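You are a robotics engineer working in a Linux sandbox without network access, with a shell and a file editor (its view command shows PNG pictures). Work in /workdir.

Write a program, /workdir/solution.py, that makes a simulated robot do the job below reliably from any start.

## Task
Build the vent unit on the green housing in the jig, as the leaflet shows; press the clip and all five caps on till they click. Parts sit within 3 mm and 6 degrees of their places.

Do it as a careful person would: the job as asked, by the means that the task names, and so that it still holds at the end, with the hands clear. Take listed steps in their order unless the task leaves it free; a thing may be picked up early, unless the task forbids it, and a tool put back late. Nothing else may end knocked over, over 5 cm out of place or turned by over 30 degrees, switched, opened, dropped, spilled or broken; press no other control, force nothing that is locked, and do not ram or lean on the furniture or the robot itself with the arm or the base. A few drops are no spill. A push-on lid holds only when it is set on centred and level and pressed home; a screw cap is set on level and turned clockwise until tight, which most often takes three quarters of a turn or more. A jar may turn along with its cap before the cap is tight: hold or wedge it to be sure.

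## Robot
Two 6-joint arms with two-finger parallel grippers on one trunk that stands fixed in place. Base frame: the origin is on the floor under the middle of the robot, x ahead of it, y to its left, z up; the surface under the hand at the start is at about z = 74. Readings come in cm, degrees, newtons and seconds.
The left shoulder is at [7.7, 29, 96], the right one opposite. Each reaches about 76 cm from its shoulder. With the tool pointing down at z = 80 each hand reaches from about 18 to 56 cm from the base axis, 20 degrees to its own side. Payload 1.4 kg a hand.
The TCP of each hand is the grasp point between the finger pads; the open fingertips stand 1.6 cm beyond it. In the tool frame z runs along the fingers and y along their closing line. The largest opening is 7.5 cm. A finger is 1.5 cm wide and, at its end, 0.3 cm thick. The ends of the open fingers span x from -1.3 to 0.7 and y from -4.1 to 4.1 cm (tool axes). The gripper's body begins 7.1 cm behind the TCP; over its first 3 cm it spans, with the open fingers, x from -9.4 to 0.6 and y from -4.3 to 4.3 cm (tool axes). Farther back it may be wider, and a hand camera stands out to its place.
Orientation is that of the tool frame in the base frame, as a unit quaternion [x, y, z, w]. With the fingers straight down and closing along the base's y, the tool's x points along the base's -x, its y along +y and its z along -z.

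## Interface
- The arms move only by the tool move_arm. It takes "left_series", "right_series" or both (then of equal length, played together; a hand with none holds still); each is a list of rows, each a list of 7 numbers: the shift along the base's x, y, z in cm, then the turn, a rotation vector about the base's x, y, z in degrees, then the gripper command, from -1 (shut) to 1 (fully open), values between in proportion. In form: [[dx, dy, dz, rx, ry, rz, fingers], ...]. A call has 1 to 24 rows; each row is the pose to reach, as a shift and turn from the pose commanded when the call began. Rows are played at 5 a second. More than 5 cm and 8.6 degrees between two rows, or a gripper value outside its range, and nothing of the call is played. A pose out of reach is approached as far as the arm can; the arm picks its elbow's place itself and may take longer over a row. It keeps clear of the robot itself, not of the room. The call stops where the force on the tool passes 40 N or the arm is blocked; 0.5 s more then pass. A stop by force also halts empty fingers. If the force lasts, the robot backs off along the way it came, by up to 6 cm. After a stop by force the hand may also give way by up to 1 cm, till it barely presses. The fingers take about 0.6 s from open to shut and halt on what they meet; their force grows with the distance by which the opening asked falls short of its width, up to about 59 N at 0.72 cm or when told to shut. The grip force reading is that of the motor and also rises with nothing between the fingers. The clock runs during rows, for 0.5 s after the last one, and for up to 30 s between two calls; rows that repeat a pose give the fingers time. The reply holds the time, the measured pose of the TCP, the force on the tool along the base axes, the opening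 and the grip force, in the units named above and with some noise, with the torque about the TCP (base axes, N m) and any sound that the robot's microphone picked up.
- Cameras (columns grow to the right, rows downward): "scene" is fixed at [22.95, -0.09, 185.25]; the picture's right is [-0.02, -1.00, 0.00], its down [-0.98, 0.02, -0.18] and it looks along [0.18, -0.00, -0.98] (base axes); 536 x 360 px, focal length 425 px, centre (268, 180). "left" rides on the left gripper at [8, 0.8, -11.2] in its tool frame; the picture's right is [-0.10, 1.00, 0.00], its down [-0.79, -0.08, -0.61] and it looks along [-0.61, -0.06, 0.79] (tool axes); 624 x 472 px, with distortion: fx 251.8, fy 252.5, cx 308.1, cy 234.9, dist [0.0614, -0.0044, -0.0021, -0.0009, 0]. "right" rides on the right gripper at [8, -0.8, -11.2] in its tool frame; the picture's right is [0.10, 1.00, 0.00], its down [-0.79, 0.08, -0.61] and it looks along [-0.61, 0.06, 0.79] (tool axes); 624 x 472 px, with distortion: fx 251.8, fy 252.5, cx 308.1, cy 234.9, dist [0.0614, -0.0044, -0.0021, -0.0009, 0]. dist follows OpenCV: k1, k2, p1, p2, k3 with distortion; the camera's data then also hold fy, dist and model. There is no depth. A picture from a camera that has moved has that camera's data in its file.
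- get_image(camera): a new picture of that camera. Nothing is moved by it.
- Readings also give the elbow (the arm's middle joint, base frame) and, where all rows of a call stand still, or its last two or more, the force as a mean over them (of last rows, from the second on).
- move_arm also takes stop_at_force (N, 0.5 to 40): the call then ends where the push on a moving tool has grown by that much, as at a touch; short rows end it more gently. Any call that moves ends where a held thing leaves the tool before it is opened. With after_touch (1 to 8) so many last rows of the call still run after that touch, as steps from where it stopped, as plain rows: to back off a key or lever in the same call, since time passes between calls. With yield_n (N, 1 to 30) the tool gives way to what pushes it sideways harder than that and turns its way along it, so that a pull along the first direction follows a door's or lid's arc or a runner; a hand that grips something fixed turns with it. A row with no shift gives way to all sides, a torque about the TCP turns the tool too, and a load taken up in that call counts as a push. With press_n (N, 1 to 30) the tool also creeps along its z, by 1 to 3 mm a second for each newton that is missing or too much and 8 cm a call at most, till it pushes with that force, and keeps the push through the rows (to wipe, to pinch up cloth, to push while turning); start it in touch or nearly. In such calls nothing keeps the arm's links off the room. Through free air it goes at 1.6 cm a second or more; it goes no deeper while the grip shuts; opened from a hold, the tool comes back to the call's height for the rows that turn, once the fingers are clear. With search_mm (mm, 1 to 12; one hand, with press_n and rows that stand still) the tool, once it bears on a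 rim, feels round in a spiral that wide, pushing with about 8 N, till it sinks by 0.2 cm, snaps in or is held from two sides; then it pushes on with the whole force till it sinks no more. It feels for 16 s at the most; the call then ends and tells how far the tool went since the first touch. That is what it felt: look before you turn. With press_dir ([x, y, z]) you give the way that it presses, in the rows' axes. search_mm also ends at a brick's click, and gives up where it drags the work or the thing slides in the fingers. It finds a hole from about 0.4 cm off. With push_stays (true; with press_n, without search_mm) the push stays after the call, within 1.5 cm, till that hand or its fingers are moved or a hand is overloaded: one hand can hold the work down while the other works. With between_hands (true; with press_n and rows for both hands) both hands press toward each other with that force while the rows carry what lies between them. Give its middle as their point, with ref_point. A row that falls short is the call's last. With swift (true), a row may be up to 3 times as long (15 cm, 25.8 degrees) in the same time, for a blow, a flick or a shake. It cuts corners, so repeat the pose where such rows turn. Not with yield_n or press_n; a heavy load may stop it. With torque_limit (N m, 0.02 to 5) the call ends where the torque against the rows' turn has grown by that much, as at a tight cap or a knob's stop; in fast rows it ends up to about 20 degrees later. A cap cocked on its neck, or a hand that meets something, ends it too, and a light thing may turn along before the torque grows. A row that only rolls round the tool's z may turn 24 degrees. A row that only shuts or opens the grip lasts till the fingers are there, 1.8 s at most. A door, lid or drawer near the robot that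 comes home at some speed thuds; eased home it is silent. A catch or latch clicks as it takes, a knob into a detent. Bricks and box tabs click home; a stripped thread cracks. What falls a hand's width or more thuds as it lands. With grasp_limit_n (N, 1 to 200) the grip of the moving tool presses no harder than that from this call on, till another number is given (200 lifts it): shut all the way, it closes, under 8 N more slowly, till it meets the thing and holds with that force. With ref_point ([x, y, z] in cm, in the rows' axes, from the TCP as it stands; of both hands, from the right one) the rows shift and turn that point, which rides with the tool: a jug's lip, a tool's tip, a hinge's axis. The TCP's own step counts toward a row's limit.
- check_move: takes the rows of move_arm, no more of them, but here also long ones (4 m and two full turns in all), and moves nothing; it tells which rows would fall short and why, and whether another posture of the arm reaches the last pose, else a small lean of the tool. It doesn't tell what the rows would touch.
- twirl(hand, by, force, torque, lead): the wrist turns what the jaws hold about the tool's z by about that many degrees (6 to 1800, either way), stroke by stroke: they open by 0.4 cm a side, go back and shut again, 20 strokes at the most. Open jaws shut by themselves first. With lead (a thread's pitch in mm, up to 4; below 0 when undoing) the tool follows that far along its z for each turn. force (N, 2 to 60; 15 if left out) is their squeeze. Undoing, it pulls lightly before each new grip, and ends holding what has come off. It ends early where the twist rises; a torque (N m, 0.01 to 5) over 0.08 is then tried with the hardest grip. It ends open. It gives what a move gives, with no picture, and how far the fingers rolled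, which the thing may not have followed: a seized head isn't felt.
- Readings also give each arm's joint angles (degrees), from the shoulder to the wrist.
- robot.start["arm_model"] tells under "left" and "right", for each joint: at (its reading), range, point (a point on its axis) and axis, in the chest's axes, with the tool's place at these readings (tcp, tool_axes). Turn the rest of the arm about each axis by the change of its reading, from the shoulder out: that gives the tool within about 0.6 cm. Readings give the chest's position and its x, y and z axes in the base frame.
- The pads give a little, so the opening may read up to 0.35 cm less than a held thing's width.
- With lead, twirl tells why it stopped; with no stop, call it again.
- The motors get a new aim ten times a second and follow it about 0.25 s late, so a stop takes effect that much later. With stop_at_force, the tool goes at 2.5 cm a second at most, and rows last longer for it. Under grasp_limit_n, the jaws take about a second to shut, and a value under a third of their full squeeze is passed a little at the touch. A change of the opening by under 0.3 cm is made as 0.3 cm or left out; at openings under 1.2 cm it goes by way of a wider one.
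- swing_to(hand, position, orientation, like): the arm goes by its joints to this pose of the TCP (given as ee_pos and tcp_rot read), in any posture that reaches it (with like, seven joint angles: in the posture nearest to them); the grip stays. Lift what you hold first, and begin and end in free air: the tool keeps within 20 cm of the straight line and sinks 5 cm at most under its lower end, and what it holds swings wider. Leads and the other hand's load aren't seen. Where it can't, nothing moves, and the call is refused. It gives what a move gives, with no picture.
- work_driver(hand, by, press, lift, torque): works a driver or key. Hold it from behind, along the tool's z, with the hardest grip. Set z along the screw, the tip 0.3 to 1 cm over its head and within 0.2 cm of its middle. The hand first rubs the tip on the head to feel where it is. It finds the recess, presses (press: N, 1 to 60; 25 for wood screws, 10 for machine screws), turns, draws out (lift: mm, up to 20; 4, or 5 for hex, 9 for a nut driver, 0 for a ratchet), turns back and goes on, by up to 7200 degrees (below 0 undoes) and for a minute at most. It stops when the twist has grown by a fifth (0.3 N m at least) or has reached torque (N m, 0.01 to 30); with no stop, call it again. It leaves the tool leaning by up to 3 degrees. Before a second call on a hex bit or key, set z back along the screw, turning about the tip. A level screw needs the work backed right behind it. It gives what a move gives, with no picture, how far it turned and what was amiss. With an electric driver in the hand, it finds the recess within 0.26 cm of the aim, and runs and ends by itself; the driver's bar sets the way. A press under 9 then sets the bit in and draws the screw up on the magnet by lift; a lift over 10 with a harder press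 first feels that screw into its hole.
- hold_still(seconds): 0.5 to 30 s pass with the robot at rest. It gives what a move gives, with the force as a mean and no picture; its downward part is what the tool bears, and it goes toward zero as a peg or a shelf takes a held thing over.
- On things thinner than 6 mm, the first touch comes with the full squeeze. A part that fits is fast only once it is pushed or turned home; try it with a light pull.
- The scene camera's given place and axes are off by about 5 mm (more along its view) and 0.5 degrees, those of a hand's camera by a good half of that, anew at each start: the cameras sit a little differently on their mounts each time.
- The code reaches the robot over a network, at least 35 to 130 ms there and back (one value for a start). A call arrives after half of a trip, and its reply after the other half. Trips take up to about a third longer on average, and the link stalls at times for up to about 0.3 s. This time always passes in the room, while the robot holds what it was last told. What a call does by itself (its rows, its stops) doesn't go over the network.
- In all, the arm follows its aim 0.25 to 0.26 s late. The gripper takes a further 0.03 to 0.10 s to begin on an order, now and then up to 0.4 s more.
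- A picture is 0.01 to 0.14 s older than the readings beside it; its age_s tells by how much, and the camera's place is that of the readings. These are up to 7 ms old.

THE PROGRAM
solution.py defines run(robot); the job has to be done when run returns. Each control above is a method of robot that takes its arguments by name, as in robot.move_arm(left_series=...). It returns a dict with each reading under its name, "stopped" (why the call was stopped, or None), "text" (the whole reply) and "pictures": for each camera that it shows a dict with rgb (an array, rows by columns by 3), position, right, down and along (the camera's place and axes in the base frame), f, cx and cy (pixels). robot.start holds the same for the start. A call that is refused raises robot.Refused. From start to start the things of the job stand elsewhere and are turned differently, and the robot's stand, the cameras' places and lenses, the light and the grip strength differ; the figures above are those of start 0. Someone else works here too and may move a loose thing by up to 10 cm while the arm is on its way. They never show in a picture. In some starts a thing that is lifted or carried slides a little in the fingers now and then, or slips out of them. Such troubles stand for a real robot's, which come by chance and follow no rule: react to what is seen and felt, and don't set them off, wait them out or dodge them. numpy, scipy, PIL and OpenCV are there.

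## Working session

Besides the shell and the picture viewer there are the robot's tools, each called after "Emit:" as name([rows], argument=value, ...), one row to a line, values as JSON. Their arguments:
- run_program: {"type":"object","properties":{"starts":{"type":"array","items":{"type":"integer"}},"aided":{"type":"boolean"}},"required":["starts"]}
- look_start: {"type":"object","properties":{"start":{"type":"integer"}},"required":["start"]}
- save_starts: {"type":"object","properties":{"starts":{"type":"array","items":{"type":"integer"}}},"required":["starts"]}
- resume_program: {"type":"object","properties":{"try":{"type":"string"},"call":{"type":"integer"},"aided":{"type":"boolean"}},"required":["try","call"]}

Start 0 reads:
t: 0.0
left_ee_pos: [30.54, 12.87, 96.95]
left_tcp_rot: [0.002, 1.0, 0.003, -0.004]
left_contact_force: [0.1, 0.3, -0.3]
left_moment: [-0.01, -0.04, -0.02]
left_gripper_width: 7.49
left_gripper_force: 0.0
left_joint angles: [30.7, 14.5, 0.0, 90.6, 75.4, 90.0, 30.4]
left_elbow: [13.4, 25.63, 121.61]
right_ee_pos: [34.7, -19.0, 96.71]
right_tcp_rot: [0.001, 1.0, -0.001, 0.002]
right_contact_force: [-0.5, 0.7, -0.2]
right_moment: [0.01, 0.0, 0.02]
right_gripper_width: 7.49
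right_gripper_force: 0.0
right_joint angles: [18.5, 16.7, 0.0, 88.2, 74.9, 90.2, 18.6]
right_elbow: [15.12, -27.0, 121.29]
chest position: [-0.01, 0.0, 96.01]
chest axes: [[1.0, -0.0004, 0.0], [0.0004, 1.0, 0.0], [0.0, 0.0, 1.0]]
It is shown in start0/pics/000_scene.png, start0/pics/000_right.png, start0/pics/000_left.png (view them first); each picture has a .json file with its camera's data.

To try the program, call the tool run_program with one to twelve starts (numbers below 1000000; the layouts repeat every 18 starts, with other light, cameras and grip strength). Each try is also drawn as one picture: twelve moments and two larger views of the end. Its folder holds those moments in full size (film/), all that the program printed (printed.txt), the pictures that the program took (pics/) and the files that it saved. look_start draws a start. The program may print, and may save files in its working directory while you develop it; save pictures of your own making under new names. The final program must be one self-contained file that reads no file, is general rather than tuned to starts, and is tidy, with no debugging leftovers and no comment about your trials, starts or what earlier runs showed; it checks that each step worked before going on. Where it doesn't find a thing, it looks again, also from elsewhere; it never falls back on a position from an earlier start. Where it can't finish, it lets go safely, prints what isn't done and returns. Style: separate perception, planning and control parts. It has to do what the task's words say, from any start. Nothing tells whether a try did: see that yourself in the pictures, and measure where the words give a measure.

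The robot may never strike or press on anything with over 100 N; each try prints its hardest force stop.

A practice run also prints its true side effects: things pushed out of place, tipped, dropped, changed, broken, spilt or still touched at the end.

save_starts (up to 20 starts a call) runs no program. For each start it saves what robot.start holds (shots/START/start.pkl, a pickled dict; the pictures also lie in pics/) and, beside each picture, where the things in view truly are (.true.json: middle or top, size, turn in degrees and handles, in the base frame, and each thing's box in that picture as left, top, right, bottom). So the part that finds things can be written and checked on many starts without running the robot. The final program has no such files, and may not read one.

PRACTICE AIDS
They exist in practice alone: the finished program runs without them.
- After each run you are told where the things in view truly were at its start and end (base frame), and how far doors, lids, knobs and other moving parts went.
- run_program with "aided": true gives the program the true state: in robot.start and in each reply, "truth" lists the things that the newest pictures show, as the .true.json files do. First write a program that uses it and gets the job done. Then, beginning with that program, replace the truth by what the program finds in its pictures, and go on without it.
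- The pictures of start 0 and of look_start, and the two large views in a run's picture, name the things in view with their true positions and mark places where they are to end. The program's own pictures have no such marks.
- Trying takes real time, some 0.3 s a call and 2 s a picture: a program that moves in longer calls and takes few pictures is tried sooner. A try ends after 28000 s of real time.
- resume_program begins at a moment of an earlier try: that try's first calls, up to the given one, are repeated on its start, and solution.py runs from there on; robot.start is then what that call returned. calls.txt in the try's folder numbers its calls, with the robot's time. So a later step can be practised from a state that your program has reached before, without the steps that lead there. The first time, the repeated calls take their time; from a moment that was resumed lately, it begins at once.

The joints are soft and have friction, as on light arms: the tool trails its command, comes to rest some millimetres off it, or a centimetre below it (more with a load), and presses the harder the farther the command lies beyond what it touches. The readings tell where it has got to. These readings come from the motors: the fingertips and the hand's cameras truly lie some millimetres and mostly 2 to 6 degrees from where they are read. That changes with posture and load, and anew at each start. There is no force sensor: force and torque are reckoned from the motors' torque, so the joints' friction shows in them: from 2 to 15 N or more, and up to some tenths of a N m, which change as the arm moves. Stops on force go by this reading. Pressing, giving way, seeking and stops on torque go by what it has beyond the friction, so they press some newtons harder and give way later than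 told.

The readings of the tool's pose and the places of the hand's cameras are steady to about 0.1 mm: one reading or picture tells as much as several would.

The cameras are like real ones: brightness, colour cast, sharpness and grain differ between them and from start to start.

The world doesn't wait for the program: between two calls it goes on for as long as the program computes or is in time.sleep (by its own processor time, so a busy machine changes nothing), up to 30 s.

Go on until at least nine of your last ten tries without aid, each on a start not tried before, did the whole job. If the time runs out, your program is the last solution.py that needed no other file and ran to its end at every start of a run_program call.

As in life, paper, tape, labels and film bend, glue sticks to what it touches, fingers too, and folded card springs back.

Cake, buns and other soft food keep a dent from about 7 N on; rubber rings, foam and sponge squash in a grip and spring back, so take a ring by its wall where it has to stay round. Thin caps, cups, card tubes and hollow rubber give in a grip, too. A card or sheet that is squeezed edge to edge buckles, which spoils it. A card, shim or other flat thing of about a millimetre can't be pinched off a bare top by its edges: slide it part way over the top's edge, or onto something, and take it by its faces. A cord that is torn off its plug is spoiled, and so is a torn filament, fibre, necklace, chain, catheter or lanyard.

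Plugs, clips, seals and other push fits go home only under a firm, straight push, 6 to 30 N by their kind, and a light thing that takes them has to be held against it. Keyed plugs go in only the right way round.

```bash
cd /workdir; ls -laR . | head -50; cat start0/pics/*.json; nproc; free -g; python3 -c "import cv2, numpy, scipy; print(cv2.__version__, numpy.__version__, scipy.__version__)"
```

```text
.:
total 16
drwxr-xr-x  4 agent agent 4096 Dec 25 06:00 .
drwxr-xr-x 22 root  root  4096 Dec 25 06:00 ..
drwxr-xr-x  2 agent agent 4096 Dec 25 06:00 pics
drwxr-xr-x  3 agent agent 4096 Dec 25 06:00 start0

./pics:
total 8
drwxr-xr-x 2 agent agent 4096 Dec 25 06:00 .
drwxr-xr-x 4 agent agent 4096 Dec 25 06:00 ..

./start0:
total 12
drwxr-xr-x 3 agent agent 4096 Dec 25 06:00 .
drwxr-xr-x 4 agent agent 4096 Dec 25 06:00 ..
drwxr-xr-x 2 agent agent 4096 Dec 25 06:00 pics

./start0/pics:
total 1040
drwxr-xr-x 2 agent agent   4096 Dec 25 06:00 .
drwxr-xr-x 3 agent agent   4096 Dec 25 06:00 ..
-rw-r--r-- 1 agent agent    276 Jan  1  1970 000_left.json
-rw-r--r-- 1 agent agent 412631 Jan  1  1970 000_left.png
-rw-r--r-- 1 agent agent    276 Jan  1  1970 000_right.json
-rw-r--r-- 1 agent agent 369341 Jan  1  1970 000_right.png
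-rw-r--r-- 1 agent agent    197 Jan  1  1970 000_scene.json
-rw-r--r-- 1 agent agent 256563 Jan  1  1970 000_scene.png
{"position": [22.62, 13.69, 108.23], "right": [0.1048, 0.9945, 0.0044], "down": [0.7903, -0.086, 0.6067], "along": [0.6037, -0.0601, -0.7949], "f": 251.8, "cx": 308.1, "cy": 234.9, "fy": 252.5, "dist": [0.0614, -0.0044, -0.0021, -0.0009, 0], "model": "radial", "age_s": 0.053}{"position": [26.57, -19.69, 107.87], "right": [-0.0943, 0.9956, -0.0022], "down": [0.785, 0.0757, 0.615], "along": [0.6124, 0.0563, -0.7886], "f": 251.8, "cx": 308.1, "cy": 234.9, "fy": 252.5, "dist": [0.0614, -0.0044, -0.0021, -0.0009, 0], "model": "radial", "age_s": 0.025}{"position": [22.95, -0.09, 185.25], "right": [-0.0237, -0.9997, 0.0], "down": [-0.9831, 0.0233, -0.1816], "along": [0.1815, -0.0043, -0.9834], "f": 425.0, "cx": 268.0, "cy": 180.0, "age_s": 0.043}2
               total        used        free      shared  buff/cache   available
Mem:               3           0           3           0           0           3
Swap:              0           0           0
4.12.0 2.3.5 1.16.1
```

View /workdir/start0/pics/000_scene.png

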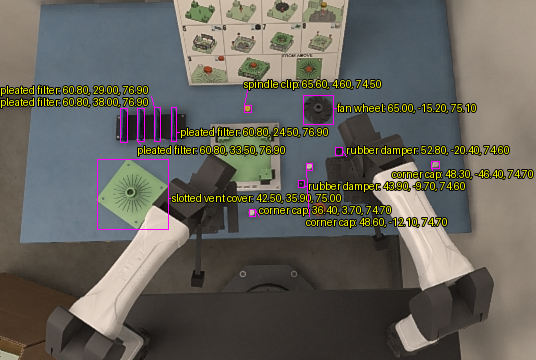

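View /workdir/start0/pics/000_right.png

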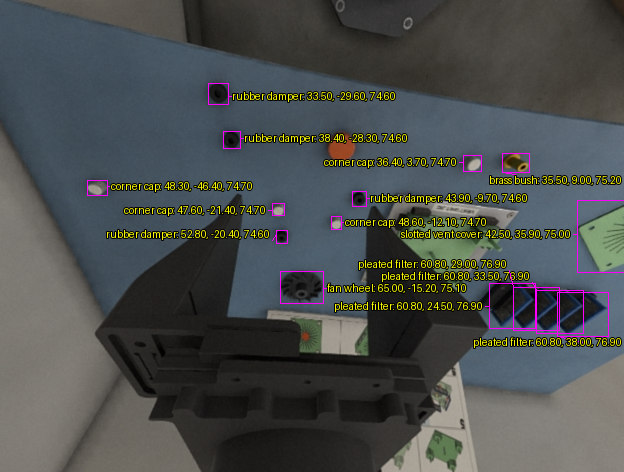

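View /workdir/start0/pics/000_left.png

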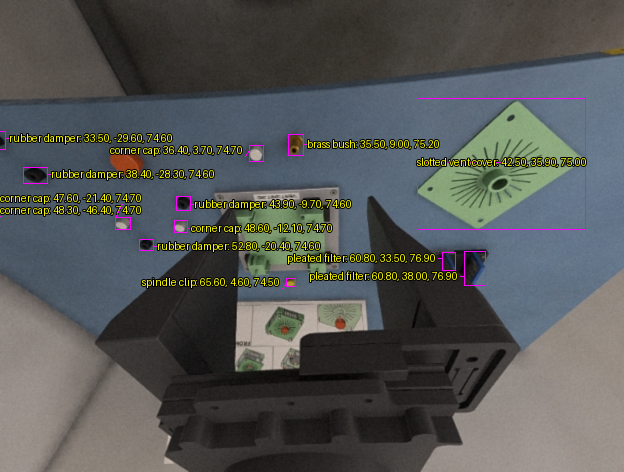

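Emit:
save_starts(starts=[0,1,2,3,4,5,6,7,8,9,10,11,12,13,14,15,16,17])

```text
shots/0: start.pkl, pics/000_scene.true.json, pics/000_right.true.json, pics/000_left.true.json
shots/1: start.pkl, pics/000_scene.true.json, pics/000_right.true.json, pics/000_left.true.json
shots/2: start.pkl, pics/000_scene.true.json, pics/000_right.true.json, pics/000_left.true.json
shots/3: start.pkl, pics/000_scene.true.json, pics/000_right.true.json, pics/000_left.true.json
shots/4: start.pkl, pics/000_scene.true.json, pics/000_right.true.json, pics/000_left.true.json
shots/5: start.pkl, pics/000_scene.true.json, pics/000_right.true.json, pics/000_left.true.json
shots/6: start.pkl, pics/000_scene.true.json, pics/000_right.true.json, pics/000_left.true.json
shots/7: start.pkl, pics/000_scene.true.json, pics/000_right.true.json, pics/000_left.true.json
shots/8: start.pkl, pics/000_scene.true.json, pics/000_right.true.json, pics/000_left.true.json
shots/9: start.pkl, pics/000_scene.true.json, pics/000_right.true.json, pics/000_left.true.json
shots/10: start.pkl, pics/000_scene.true.json, pics/000_right.true.json, pics/000_left.true.json
shots/11: start.pkl, pics/000_scene.true.json, pics/000_right.true.json, pics/000_left.true.json
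shots/12: start.pkl, pics/000_scene.true.json, pics/000_right.true.json, pics/000_left.true.json
shots/13: start.pkl, pics/000_scene.true.json, pics/000_right.true.json, pics/000_left.true.json
shots/14: start.pkl, pics/000_scene.true.json, pics/000_right.true.json, pics/000_left.true.json
shots/15: start.pkl, pics/000_scene.true.json, pics/000_right.true.json, pics/000_left.true.json
shots/16: start.pkl, pics/000_scene.true.json, pics/000_right.true.json, pics/000_left.true.json
shots/17: start.pkl, pics/000_scene.true.json, pics/000_right.true.json, pics/000_left.true.json
```

Emit:
look_start(start=1)

```text
t: 0.0
left_ee_pos: [27.61, 18.7, 101.68]
left_tcp_rot: [0.001, 1.0, -0.002, 0.0]
left_contact_force: [-0.5, -0.8, 0.2]
left_moment: [0.0, 0.01, 0.0]
left_gripper_width: 7.5
left_gripper_force: 0.1
left_joint angles: [23.4, 2.9, 0.0, 93.3, 83.8, 89.8, 23.2]
left_elbow: [9.01, 28.72, 122.4]
right_ee_pos: [26.79, -4.78, 99.63]
right_tcp_rot: [-0.003, 1.0, 0.003, -0.001]
right_contact_force: [-0.1, -0.3, -0.1]
right_moment: [0.0, 0.01, 0.01]
right_gripper_width: 7.5
right_gripper_force: 0.1
right_joint angles: [44.9, 18.9, 0.0, 78.8, 82.2, 89.7, 44.7]
right_elbow: [13.5, -22.59, 121.02]
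chest position: [-0.01, -0.0, 95.99]
chest axes: [[1.0, 0.0, 0.0], [0.0, 1.0, 0.0], [0.0, 0.0, 1.0]]
pictures: runs/002_start1/pics/000_scene.png, runs/002_start1/pics/000_right.png, runs/002_start1/pics/000_left.png
```

```bash
cd /workdir; ls -R shots/0 runs; cat shots/0/pics/000_scene.true.json; echo; python3 -c "
import pickle
d=pickle.load(open('shots/0/start.pkl','rb'))
for k,v in d.items():
    if k=='pictures':
        for c,p in v.items(): print(c,{a:(b if a!='rgb' else b.shape) for a,b in p.items()})
    else: print(k,repr(v))
"
```

```text
runs:
002_start1

runs/002_start1:
pics

runs/002_start1/pics:
000_left.json
000_left.png
000_right.json
000_right.png
000_scene.json
000_scene.png

shots/0:
pics
start.pkl

shots/0/pics:
000_left.json
000_left.png
000_left.true.json
000_right.json
000_right.png
000_right.true.json
000_scene.json
000_scene.png
000_scene.true.json
{"time_s": 0.0, "things": [{"name": "brass bush", "centre": [35.5, 9.0, 75.2], "size": [2.0, 2.0, 2.5], "yaw": 87.0, "tilt": 0, "foot_top_z": [74.0, 76.5]}, {"name": "fan wheel", "centre": [65.0, -15.2, 75.1], "size": [8.4, 8.4, 2.2], "yaw": 89.0, "tilt": 0, "foot_top_z": [74.0, 76.2], "box": [303, 95, 333, 124]}, {"name": "pleated filter", "centre": [60.8, 38.0, 76.9], "size": [8.4, 0.5, 3.5], "yaw": 0.0, "tilt": 0, "foot_top_z": [75.2, 78.7], "box": [120, 108, 127, 142]}, {"name": "rubber damper", "centre": [52.8, -20.4, 74.6], "size": [1.8, 1.8, 1.2], "yaw": -59.0, "tilt": 0, "foot_top_z": [74.0, 75.2], "box": [335, 147, 342, 155]}, {"name": "pleated filter", "centre": [60.8, 33.5, 76.9], "size": [8.4, 0.5, 3.5], "yaw": 0.0, "tilt": 0, "foot_top_z": [75.2, 78.7], "box": [137, 108, 144, 141]}, {"name": "rubber damper", "centre": [43.9, -9.7, 74.6], "size": [1.8, 1.8, 1.2], "yaw": -68.0, "tilt":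 0, "foot_top_z": [74.0, 75.2], "box": [298, 180, 304, 187]}, {"name": "pleated filter", "centre": [60.8, 29.0, 76.9], "size": [8.4, 0.5, 3.5], "yaw": 0.0, "tilt": 0, "foot_top_z": [75.2, 78.7], "box": [154, 107, 160, 141]}, {"name": "rubber damper", "centre": [38.4, -28.3, 74.6], "size": [1.8, 1.8, 1.2], "yaw": -94.0, "tilt": 0, "foot_top_z": [74.0, 75.2]}, {"name": "pleated filter", "centre": [60.8, 24.5, 76.9], "size": [8.4, 0.5, 3.5], "yaw": 0.0, "tilt": 0, "foot_top_z": [75.2, 78.7], "box": [171, 107, 176, 141]}, {"name": "rubber damper", "centre": [33.5, -29.6, 74.6], "size": [1.8, 1.8, 1.2], "yaw": 98.0, "tilt": 0, "foot_top_z": [74.0, 75.2]}, {"name": "slotted vent cover", "centre": [42.5, 35.9, 75.0], "size": [14.0, 14.0, 2.1], "yaw": -126.0, "tilt": 0, "foot_top_z": [74.0, 76.1], "box": [97, 159, 168, 229]}, {"name": "spindle clip", "centre": [65.6, 4.6, 74.5], "size": [1.8, 1.8, 1.0], "yaw": 120.0, "tilt": 0, "foot_top_z": [74.0, 74.9], "box": [244, 105, 251, 112]}, {"name": "corner cap", "centre": [36.4, 3.7, 74.7], "size": [1.6, 1.6, 1.4], "yaw": 148.0, "tilt": 0, "foot_top_z": [74.0, 75.4], "box": [249, 209, 255, 216]}, {"name": "corner cap", "centre": [48.3, -46.4, 74.7], "size": [1.6, 1.6, 1.4], "yaw": 6.0, "tilt": 0, "foot_top_z": [74.0, 75.4], "box": [431, 161, 439, 168]}, {"name": "corner cap", "centre": [47.6, -21.4, 74.7], "size": [1.6, 1.6, 1.4], "yaw": -20.0, "tilt": 0, "foot_top_z": [74.0, 75.4]}, {"name": "corner cap", "centre": [48.6, -12.1, 74.7], "size": [1.6, 1.6, 1.4], "yaw": 91.0, "tilt": 0, "foot_top_z": [74.0, 75.4], "box": [306, 163, 312, 170]}]}
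stopped None
text 't: 0.0\nleft_ee_pos: [30.54, 12.87, 96.95]\nleft_tcp_rot: [0.002, 1.0, 0.003, -0.004]\nleft_contact_force: [0.1, 0.3, -0.3]\nleft_moment: [-0.01, -0.04, -0.02]\nleft_gripper_width: 7.49\nleft_gripper_force: 0.0\nleft_joint angles: [30.7, 14.5, 0.0, 90.6, 75.4, 90.0, 30.4]\nleft_elbow: [13.4, 25.63, 121.61]\nright_ee_pos: [34.7, -19.0, 96.71]\nright_tcp_rot: [0.001, 1.0, -0.001, 0.002]\nright_contact_force: [-0.5, 0.7, -0.2]\nright_moment: [0.01, 0.0, 0.02]\nright_gripper_width: 7.49\nright_gripper_force: 0.0\nright_joint angles: [18.5, 16.7, 0.0, 88.2, 74.9, 90.2, 18.6]\nright_elbow: [15.12, -27.0, 121.29]\nchest position: [-0.01, 0.0, 96.01]\nchest axes: [[1.0, -0.0004, 0.0], [0.0004, 1.0, 0.0], [0.0, 0.0, 1.0]]'
t 0.0
left_ee_pos [30.54, 12.87, 96.95]
left_tcp_rot [0.002, 1.0, 0.003, -0.004]
left_contact_force [0.1, 0.3, -0.3]
left_moment [-0.01, -0.04, -0.02]
left_gripper_width 7.49
left_gripper_force 0.0
left_joint angles [30.7, 14.5, 0.0, 90.6, 75.4, 90.0, 30.4]
left_elbow [13.4, 25.63, 121.61]
right_ee_pos [34.7, -19.0, 96.71]
right_tcp_rot [0.001, 1.0, -0.001, 0.002]
right_contact_force [-0.5, 0.7, -0.2]
right_moment [0.01, 0.0, 0.02]
right_gripper_width 7.49
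right_gripper_force 0.0
right_joint angles [18.5, 16.7, 0.0, 88.2, 74.9, 90.2, 18.6]
right_elbow [15.12, -27.0, 121.29]
chest position [-0.01, 0.0, 96.01]
chest axes [[1.0, -0.0004, 0.0], [0.0004, 1.0, 0.0], [0.0, 0.0, 1.0]]
scene {'position': array([ 2.2950e+01, -9.0000e-02,  1.8525e+02]), 'right': array([-0.0237, -0.9997,  0.    ]), 'down': array([-0.9831,  0.0233, -0.1816]), 'along': array([ 0.1815, -0.0043, -0.9834]), 'f': 425.0, 'cx': 268.0, 'cy': 180.0, 'age_s': 0.043, 'rgb': (360, 536, 3)}
right {'position': array([ 26.57, -19.69, 107.87]), 'right': array([-0.0943,  0.9956, -0.0022]), 'down': array([0.785 , 0.0757, 0.615 ]), 'along': array([ 0.6124,  0.0563, -0.7886]), 'f': 251.8, 'cx': 308.1, 'cy': 234.9, 'fy': 252.5, 'dist': array([ 0.0614, -0.0044, -0.0021, -0.0009,  0.    ]), 'model': 'radial', 'age_s': 0.025, 'rgb': (472, 624, 3)}
left {'position': array([ 22.62,  13.69, 108.23]), 'right': array([0.1048, 0.9945, 0.0044]), 'down': array([ 0.7903, -0.086 ,  0.6067]), 'along': array([ 0.6037, -0.0601, -0.7949]), 'f': 251.8, 'cx': 308.1, 'cy': 234.9, 'fy': 252.5, 'dist': array([ 0.0614, -0.0044, -0.0021, -0.0009,  0.    ]), 'model': 'radial', 'age_s': 0.053, 'rgb': (472, 624, 3)}
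arm_model {'left': {'at': [30.67, 14.5, 0.0, 90.59, 75.36, 90.04, 30.35], 'range': [[-148.0, 173.0], [-88.0, 118.0], [0.0, 0.0], [2.0, 175.0], [-88.0, 88.0], [2.0, 178.0], [-118.0, 118.0]], 'point': [[6.0, 30.0, -4.09], [7.72, 28.98, 0.0], [7.72, 28.98, 0.0], [13.4, 25.61, 25.56], [35.09, 12.74, 24.97], [38.44, 10.76, 17.54], [35.02, 12.79, 14.04]], 'axis': [[0.0, 0.0, -1.0], [0.5101, 0.8601, 0.0], [0.0, 0.0, 0.0], [0.5101, 0.8601, 0.0], [0.5101, 0.8601, 0.0], [0.8601, -0.5101, -0.0079], [0.0064, -0.0047, 1.0]], 'slides': [False, False, False, False, False, False, False], 'tcp': [30.54, 12.88, 0.97], 'tool_axes': [[-1.0, 0.0056, 0.0064], [0.0056, 1.0, 0.0046], [-0.0064, 0.0047, -1.0]]}, 'right': {'at': [18.49, 16.74, 0.0, 88.19, 74.91, 90.2, 18.56], 'range': [[-148.0, 173.0], [-88.0, 118.0], [0.0, 0.0], [2.0, 175.0], [-88.0, 88.0], [2.0, 178.0], [-118.0, 118.0]], 'point': [[6.0, -30.0, -4.09], [7.9, -29.36, 0.0], [7.9, -29.36, 0.0], [15.11, -26.95, 25.28], [39.02, -18.95, 24.77], [42.79, -17.69, 17.38], [39.06, -18.96, 13.84]], 'axis': [[0.0, 0.0, 1.0], [-0.3172, 0.9484, 0.0], [0.0, 0.0, 0.0], [-0.3172, 0.9484, 0.0], [-0.3172, 0.9484, 0.0], [-0.9484, -0.3172, -0.0029], [0.0039, -0.0024, -1.0]], 'slides': [False, False, False, False, False, False, False], 'tcp': [34.71, -18.98, 0.72], 'tool_axes': [[-1.0, 0.0012, -0.0039], [0.0012, 1.0, -0.0024], [0.0039, -0.0024, -1.0]]}}
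```

View /workdir/runs/002_start1/pics/000_scene.png

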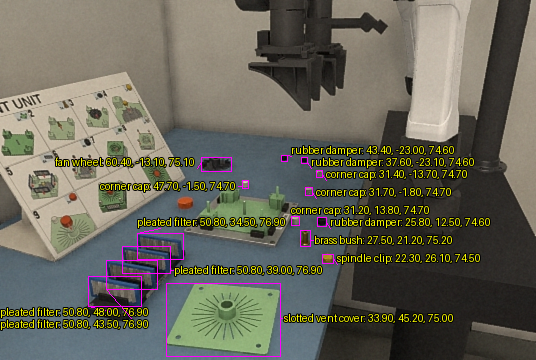

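```bash
cd /workdir; mkdir -p v; cat > mont.py <<'E'
import cv2, numpy as np, sys
def mont(files, cols, out, scale=1.0, labels=None):
    ims=[cv2.imread(f) if isinstance(f,str) else f for f in files]
    ims=[cv2.resize(i,None,fx=scale,fy=scale,interpolation=cv2.INTER_AREA if scale<1 else cv2.INTER_CUBIC) for i in ims]
    h=max(i.shape[0] for i in ims); w=max(i.shape[1] for i in ims)
    rows=(len(ims)+cols-1)//cols
    M=np.zeros((rows*h,cols*w,3),np.uint8)
    for k,i in enumerate(ims):
        r,c=divmod(k,cols); M[r*h:r*h+i.shape[0],c*w:c*w+i.shape[1]]=i
        cv2.putText(M,str(labels[k] if labels else k),(c*w+4,r*h+16),0,0.55,(0,255,255),1)
    cv2.imwrite(out,M)
E
python3 -c "
from mont import *
import pickle
mont([f'shots/{i}/pics/000_scene.png' for i in range(9)],3,'v/sc_a.png')
mont([f'shots/{i}/pics/000_scene.png' for i in range(9,18)],3,'v/sc_b.png',labels=list(range(9,18)))
for i in range(18):
    d=pickle.load(open(f'shots/{i}/start.pkl','rb'))
    p=d['pictures']
    print(i,p['scene']['position'],p['scene']['along'],p['scene']['f'],p['scene']['rgb'].shape,[ (c,p[c]['f'],p[c]['rgb'].shape) for c in p if c!='scene'],d['left_ee_pos'],d['right_ee_pos'],d['chest position'])
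"
```

```text
0 [ 2.2950e+01 -9.0000e-02  1.8525e+02] [ 0.1815 -0.0043 -0.9834] 425.0 (360, 536, 3) [('right', 251.8, (472, 624, 3)), ('left', 251.8, (472, 624, 3))] [30.54, 12.87, 96.95] [34.7, -19.0, 96.71] [-0.01, 0.0, 96.01]
1 [ 12.71  95.24 117.97] [ 0.2638 -0.8832 -0.3877] 446.3 (360, 536, 3) [('right', 251.8, (472, 624, 3)), ('left', 251.8, (472, 624, 3))] [27.61, 18.7, 101.68] [26.79, -4.78, 99.63] [-0.01, -0.0, 95.99]
2 [ -9.82  94.34 106.51] [ 0.5    -0.8395 -0.2127] 494.5 (360, 536, 3) [('right', 251.8, (472, 624, 3)), ('left', 251.8, (472, 624, 3))] [27.2, 45.07, 99.39] [29.91, -14.7, 96.8] [-0.02, -0.0, 96.0]
3 [ 27.79  21.65 181.89] [ 0.209  -0.2679 -0.9405] 349.8 (360, 536, 3) [('right', 251.8, (472, 624, 3)), ('left', 251.8, (472, 624, 3))] [28.88, 41.81, 96.59] [33.59, -20.65, 96.74] [-0.0, 0.0, 96.0]
4 [ 34.89  11.32 187.71] [ 0.1083 -0.1101 -0.988 ] 446.5 (360, 536, 3) [('right', 251.8, (472, 624, 3)), ('left', 251.8, (472, 624, 3))] [29.44, 40.82, 99.43] [30.36, -25.32, 99.67] [0.0, -0.0, 95.99]
5 [ 12.66  84.96 116.62] [ 0.4021 -0.846  -0.3502] 481.2 (360, 536, 3) [('right', 251.8, (472, 624, 3)), ('left', 251.8, (472, 624, 3))] [31.31, 11.96, 96.75] [29.75, -15.11, 96.77] [0.01, -0.01, 96.0]
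6 [ 15.52  11.47 184.57] [ 0.1715 -0.0036 -0.9852] 451.7 (360, 536, 3) [('right', 251.8, (472, 624, 3)), ('left', 251.8, (472, 624, 3))] [31.78, 10.52, 96.76] [29.44, -15.66, 101.13] [-0.02, -0.0, 96.0]
7 [  2.32  91.12 108.72] [ 0.486  -0.8387 -0.2459] 494.5 (360, 536, 3) [('right', 251.8, (472, 624, 3)), ('left', 251.8, (472, 624, 3))] [28.38, 17.58, 102.25] [28.74, -42.9, 96.59] [0.0, -0.01, 96.0]
8 [  6.44 -16.17 212.15] [ 0.2643  0.1555 -0.9518] 494.5 (360, 536, 3) [('right', 251.8, (472, 624, 3)), ('left', 251.8, (472, 624, 3))] [26.72, 46.03, 100.7] [29.59, -15.42, 100.06] [-0.01, -0.0, 96.0]
9 [ 10.81  12.13 189.1 ] [ 0.2707 -0.0438 -0.9617] 456.7 (360, 536, 3) [('right', 251.8, (472, 624, 3)), ('left', 251.8, (472, 624, 3))] [31.15, 12.39, 96.73] [29.6, -15.45, 96.79] [0.02, 0.01, 96.03]
10 [  6.54  84.86 116.97] [ 0.4605 -0.813  -0.3564] 494.5 (360, 536, 3) [('right', 251.8, (472, 624, 3)), ('left', 251.8, (472, 624, 3))] [26.25, 45.99, 99.24] [29.65, -15.36, 96.8] [0.0, -0.0, 96.0]
11 [ 23.91  -2.91 186.73] [ 0.2155  0.0058 -0.9765] 395.0 (360, 536, 3) [('right', 251.8, (472, 624, 3)), ('left', 251.8, (472, 624, 3))] [25.88, 9.0, 102.54] [25.95, -46.69, 96.59] [0.01, -0.0, 96.0]
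12 [ 18.73  54.33 161.87] [ 0.2544 -0.5896 -0.7666] 494.5 (360, 536, 3) [('right', 251.8, (472, 624, 3)), ('left', 251.8, (472, 624, 3))] [29.51, 41.23, 96.57] [33.78, -20.42, 96.77] [0.01, -0.02, 95.99]
13 [ 16.47  79.39 109.5 ] [ 0.3482 -0.9008 -0.2593] 494.5 (360, 536, 3) [('right', 251.8, (472, 624, 3)), ('left', 251.8, (472, 624, 3))] [27.16, 0.86, 96.88] [33.27, -27.96, 101.55] [0.01, -0.0, 95.99]
14 [ 12.96  95.5  119.12] [ 0.2349 -0.8988 -0.3702] 494.5 (360, 536, 3) [('right', 251.8, (472, 624, 3)), ('left', 251.8, (472, 624, 3))] [26.22, 7.41, 101.34] [34.0, -20.04, 96.76] [0.0, -0.01, 95.99]
15 [ 25.03  79.07 156.34] [ 0.2264 -0.5778 -0.7842] 494.5 (360, 536, 3) [('right', 251.8, (472, 624, 3)), ('left', 251.8, (472, 624, 3))] [34.96, 18.16, 96.66] [26.54, -6.11, 96.76] [-0.0, -0.01, 95.99]
16 [ 22.7   -9.33 179.65] [ 0.2574  0.0248 -0.966 ] 406.8 (360, 536, 3) [('right', 251.8, (472, 624, 3)), ('left', 251.8, (472, 624, 3))] [27.32, 2.93, 96.97] [28.55, -17.29, 101.8] [-0.01, -0.0, 96.0]
17 [ 15.07  81.82 137.47] [ 0.3486 -0.7416 -0.5731] 424.1 (360, 536, 3) [('right', 251.8, (472, 624, 3)), ('left', 251.8, (472, 624, 3))] [25.91, 8.34, 100.04] [30.05, -13.9, 99.1] [0.01, 0.0, 96.01]
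```

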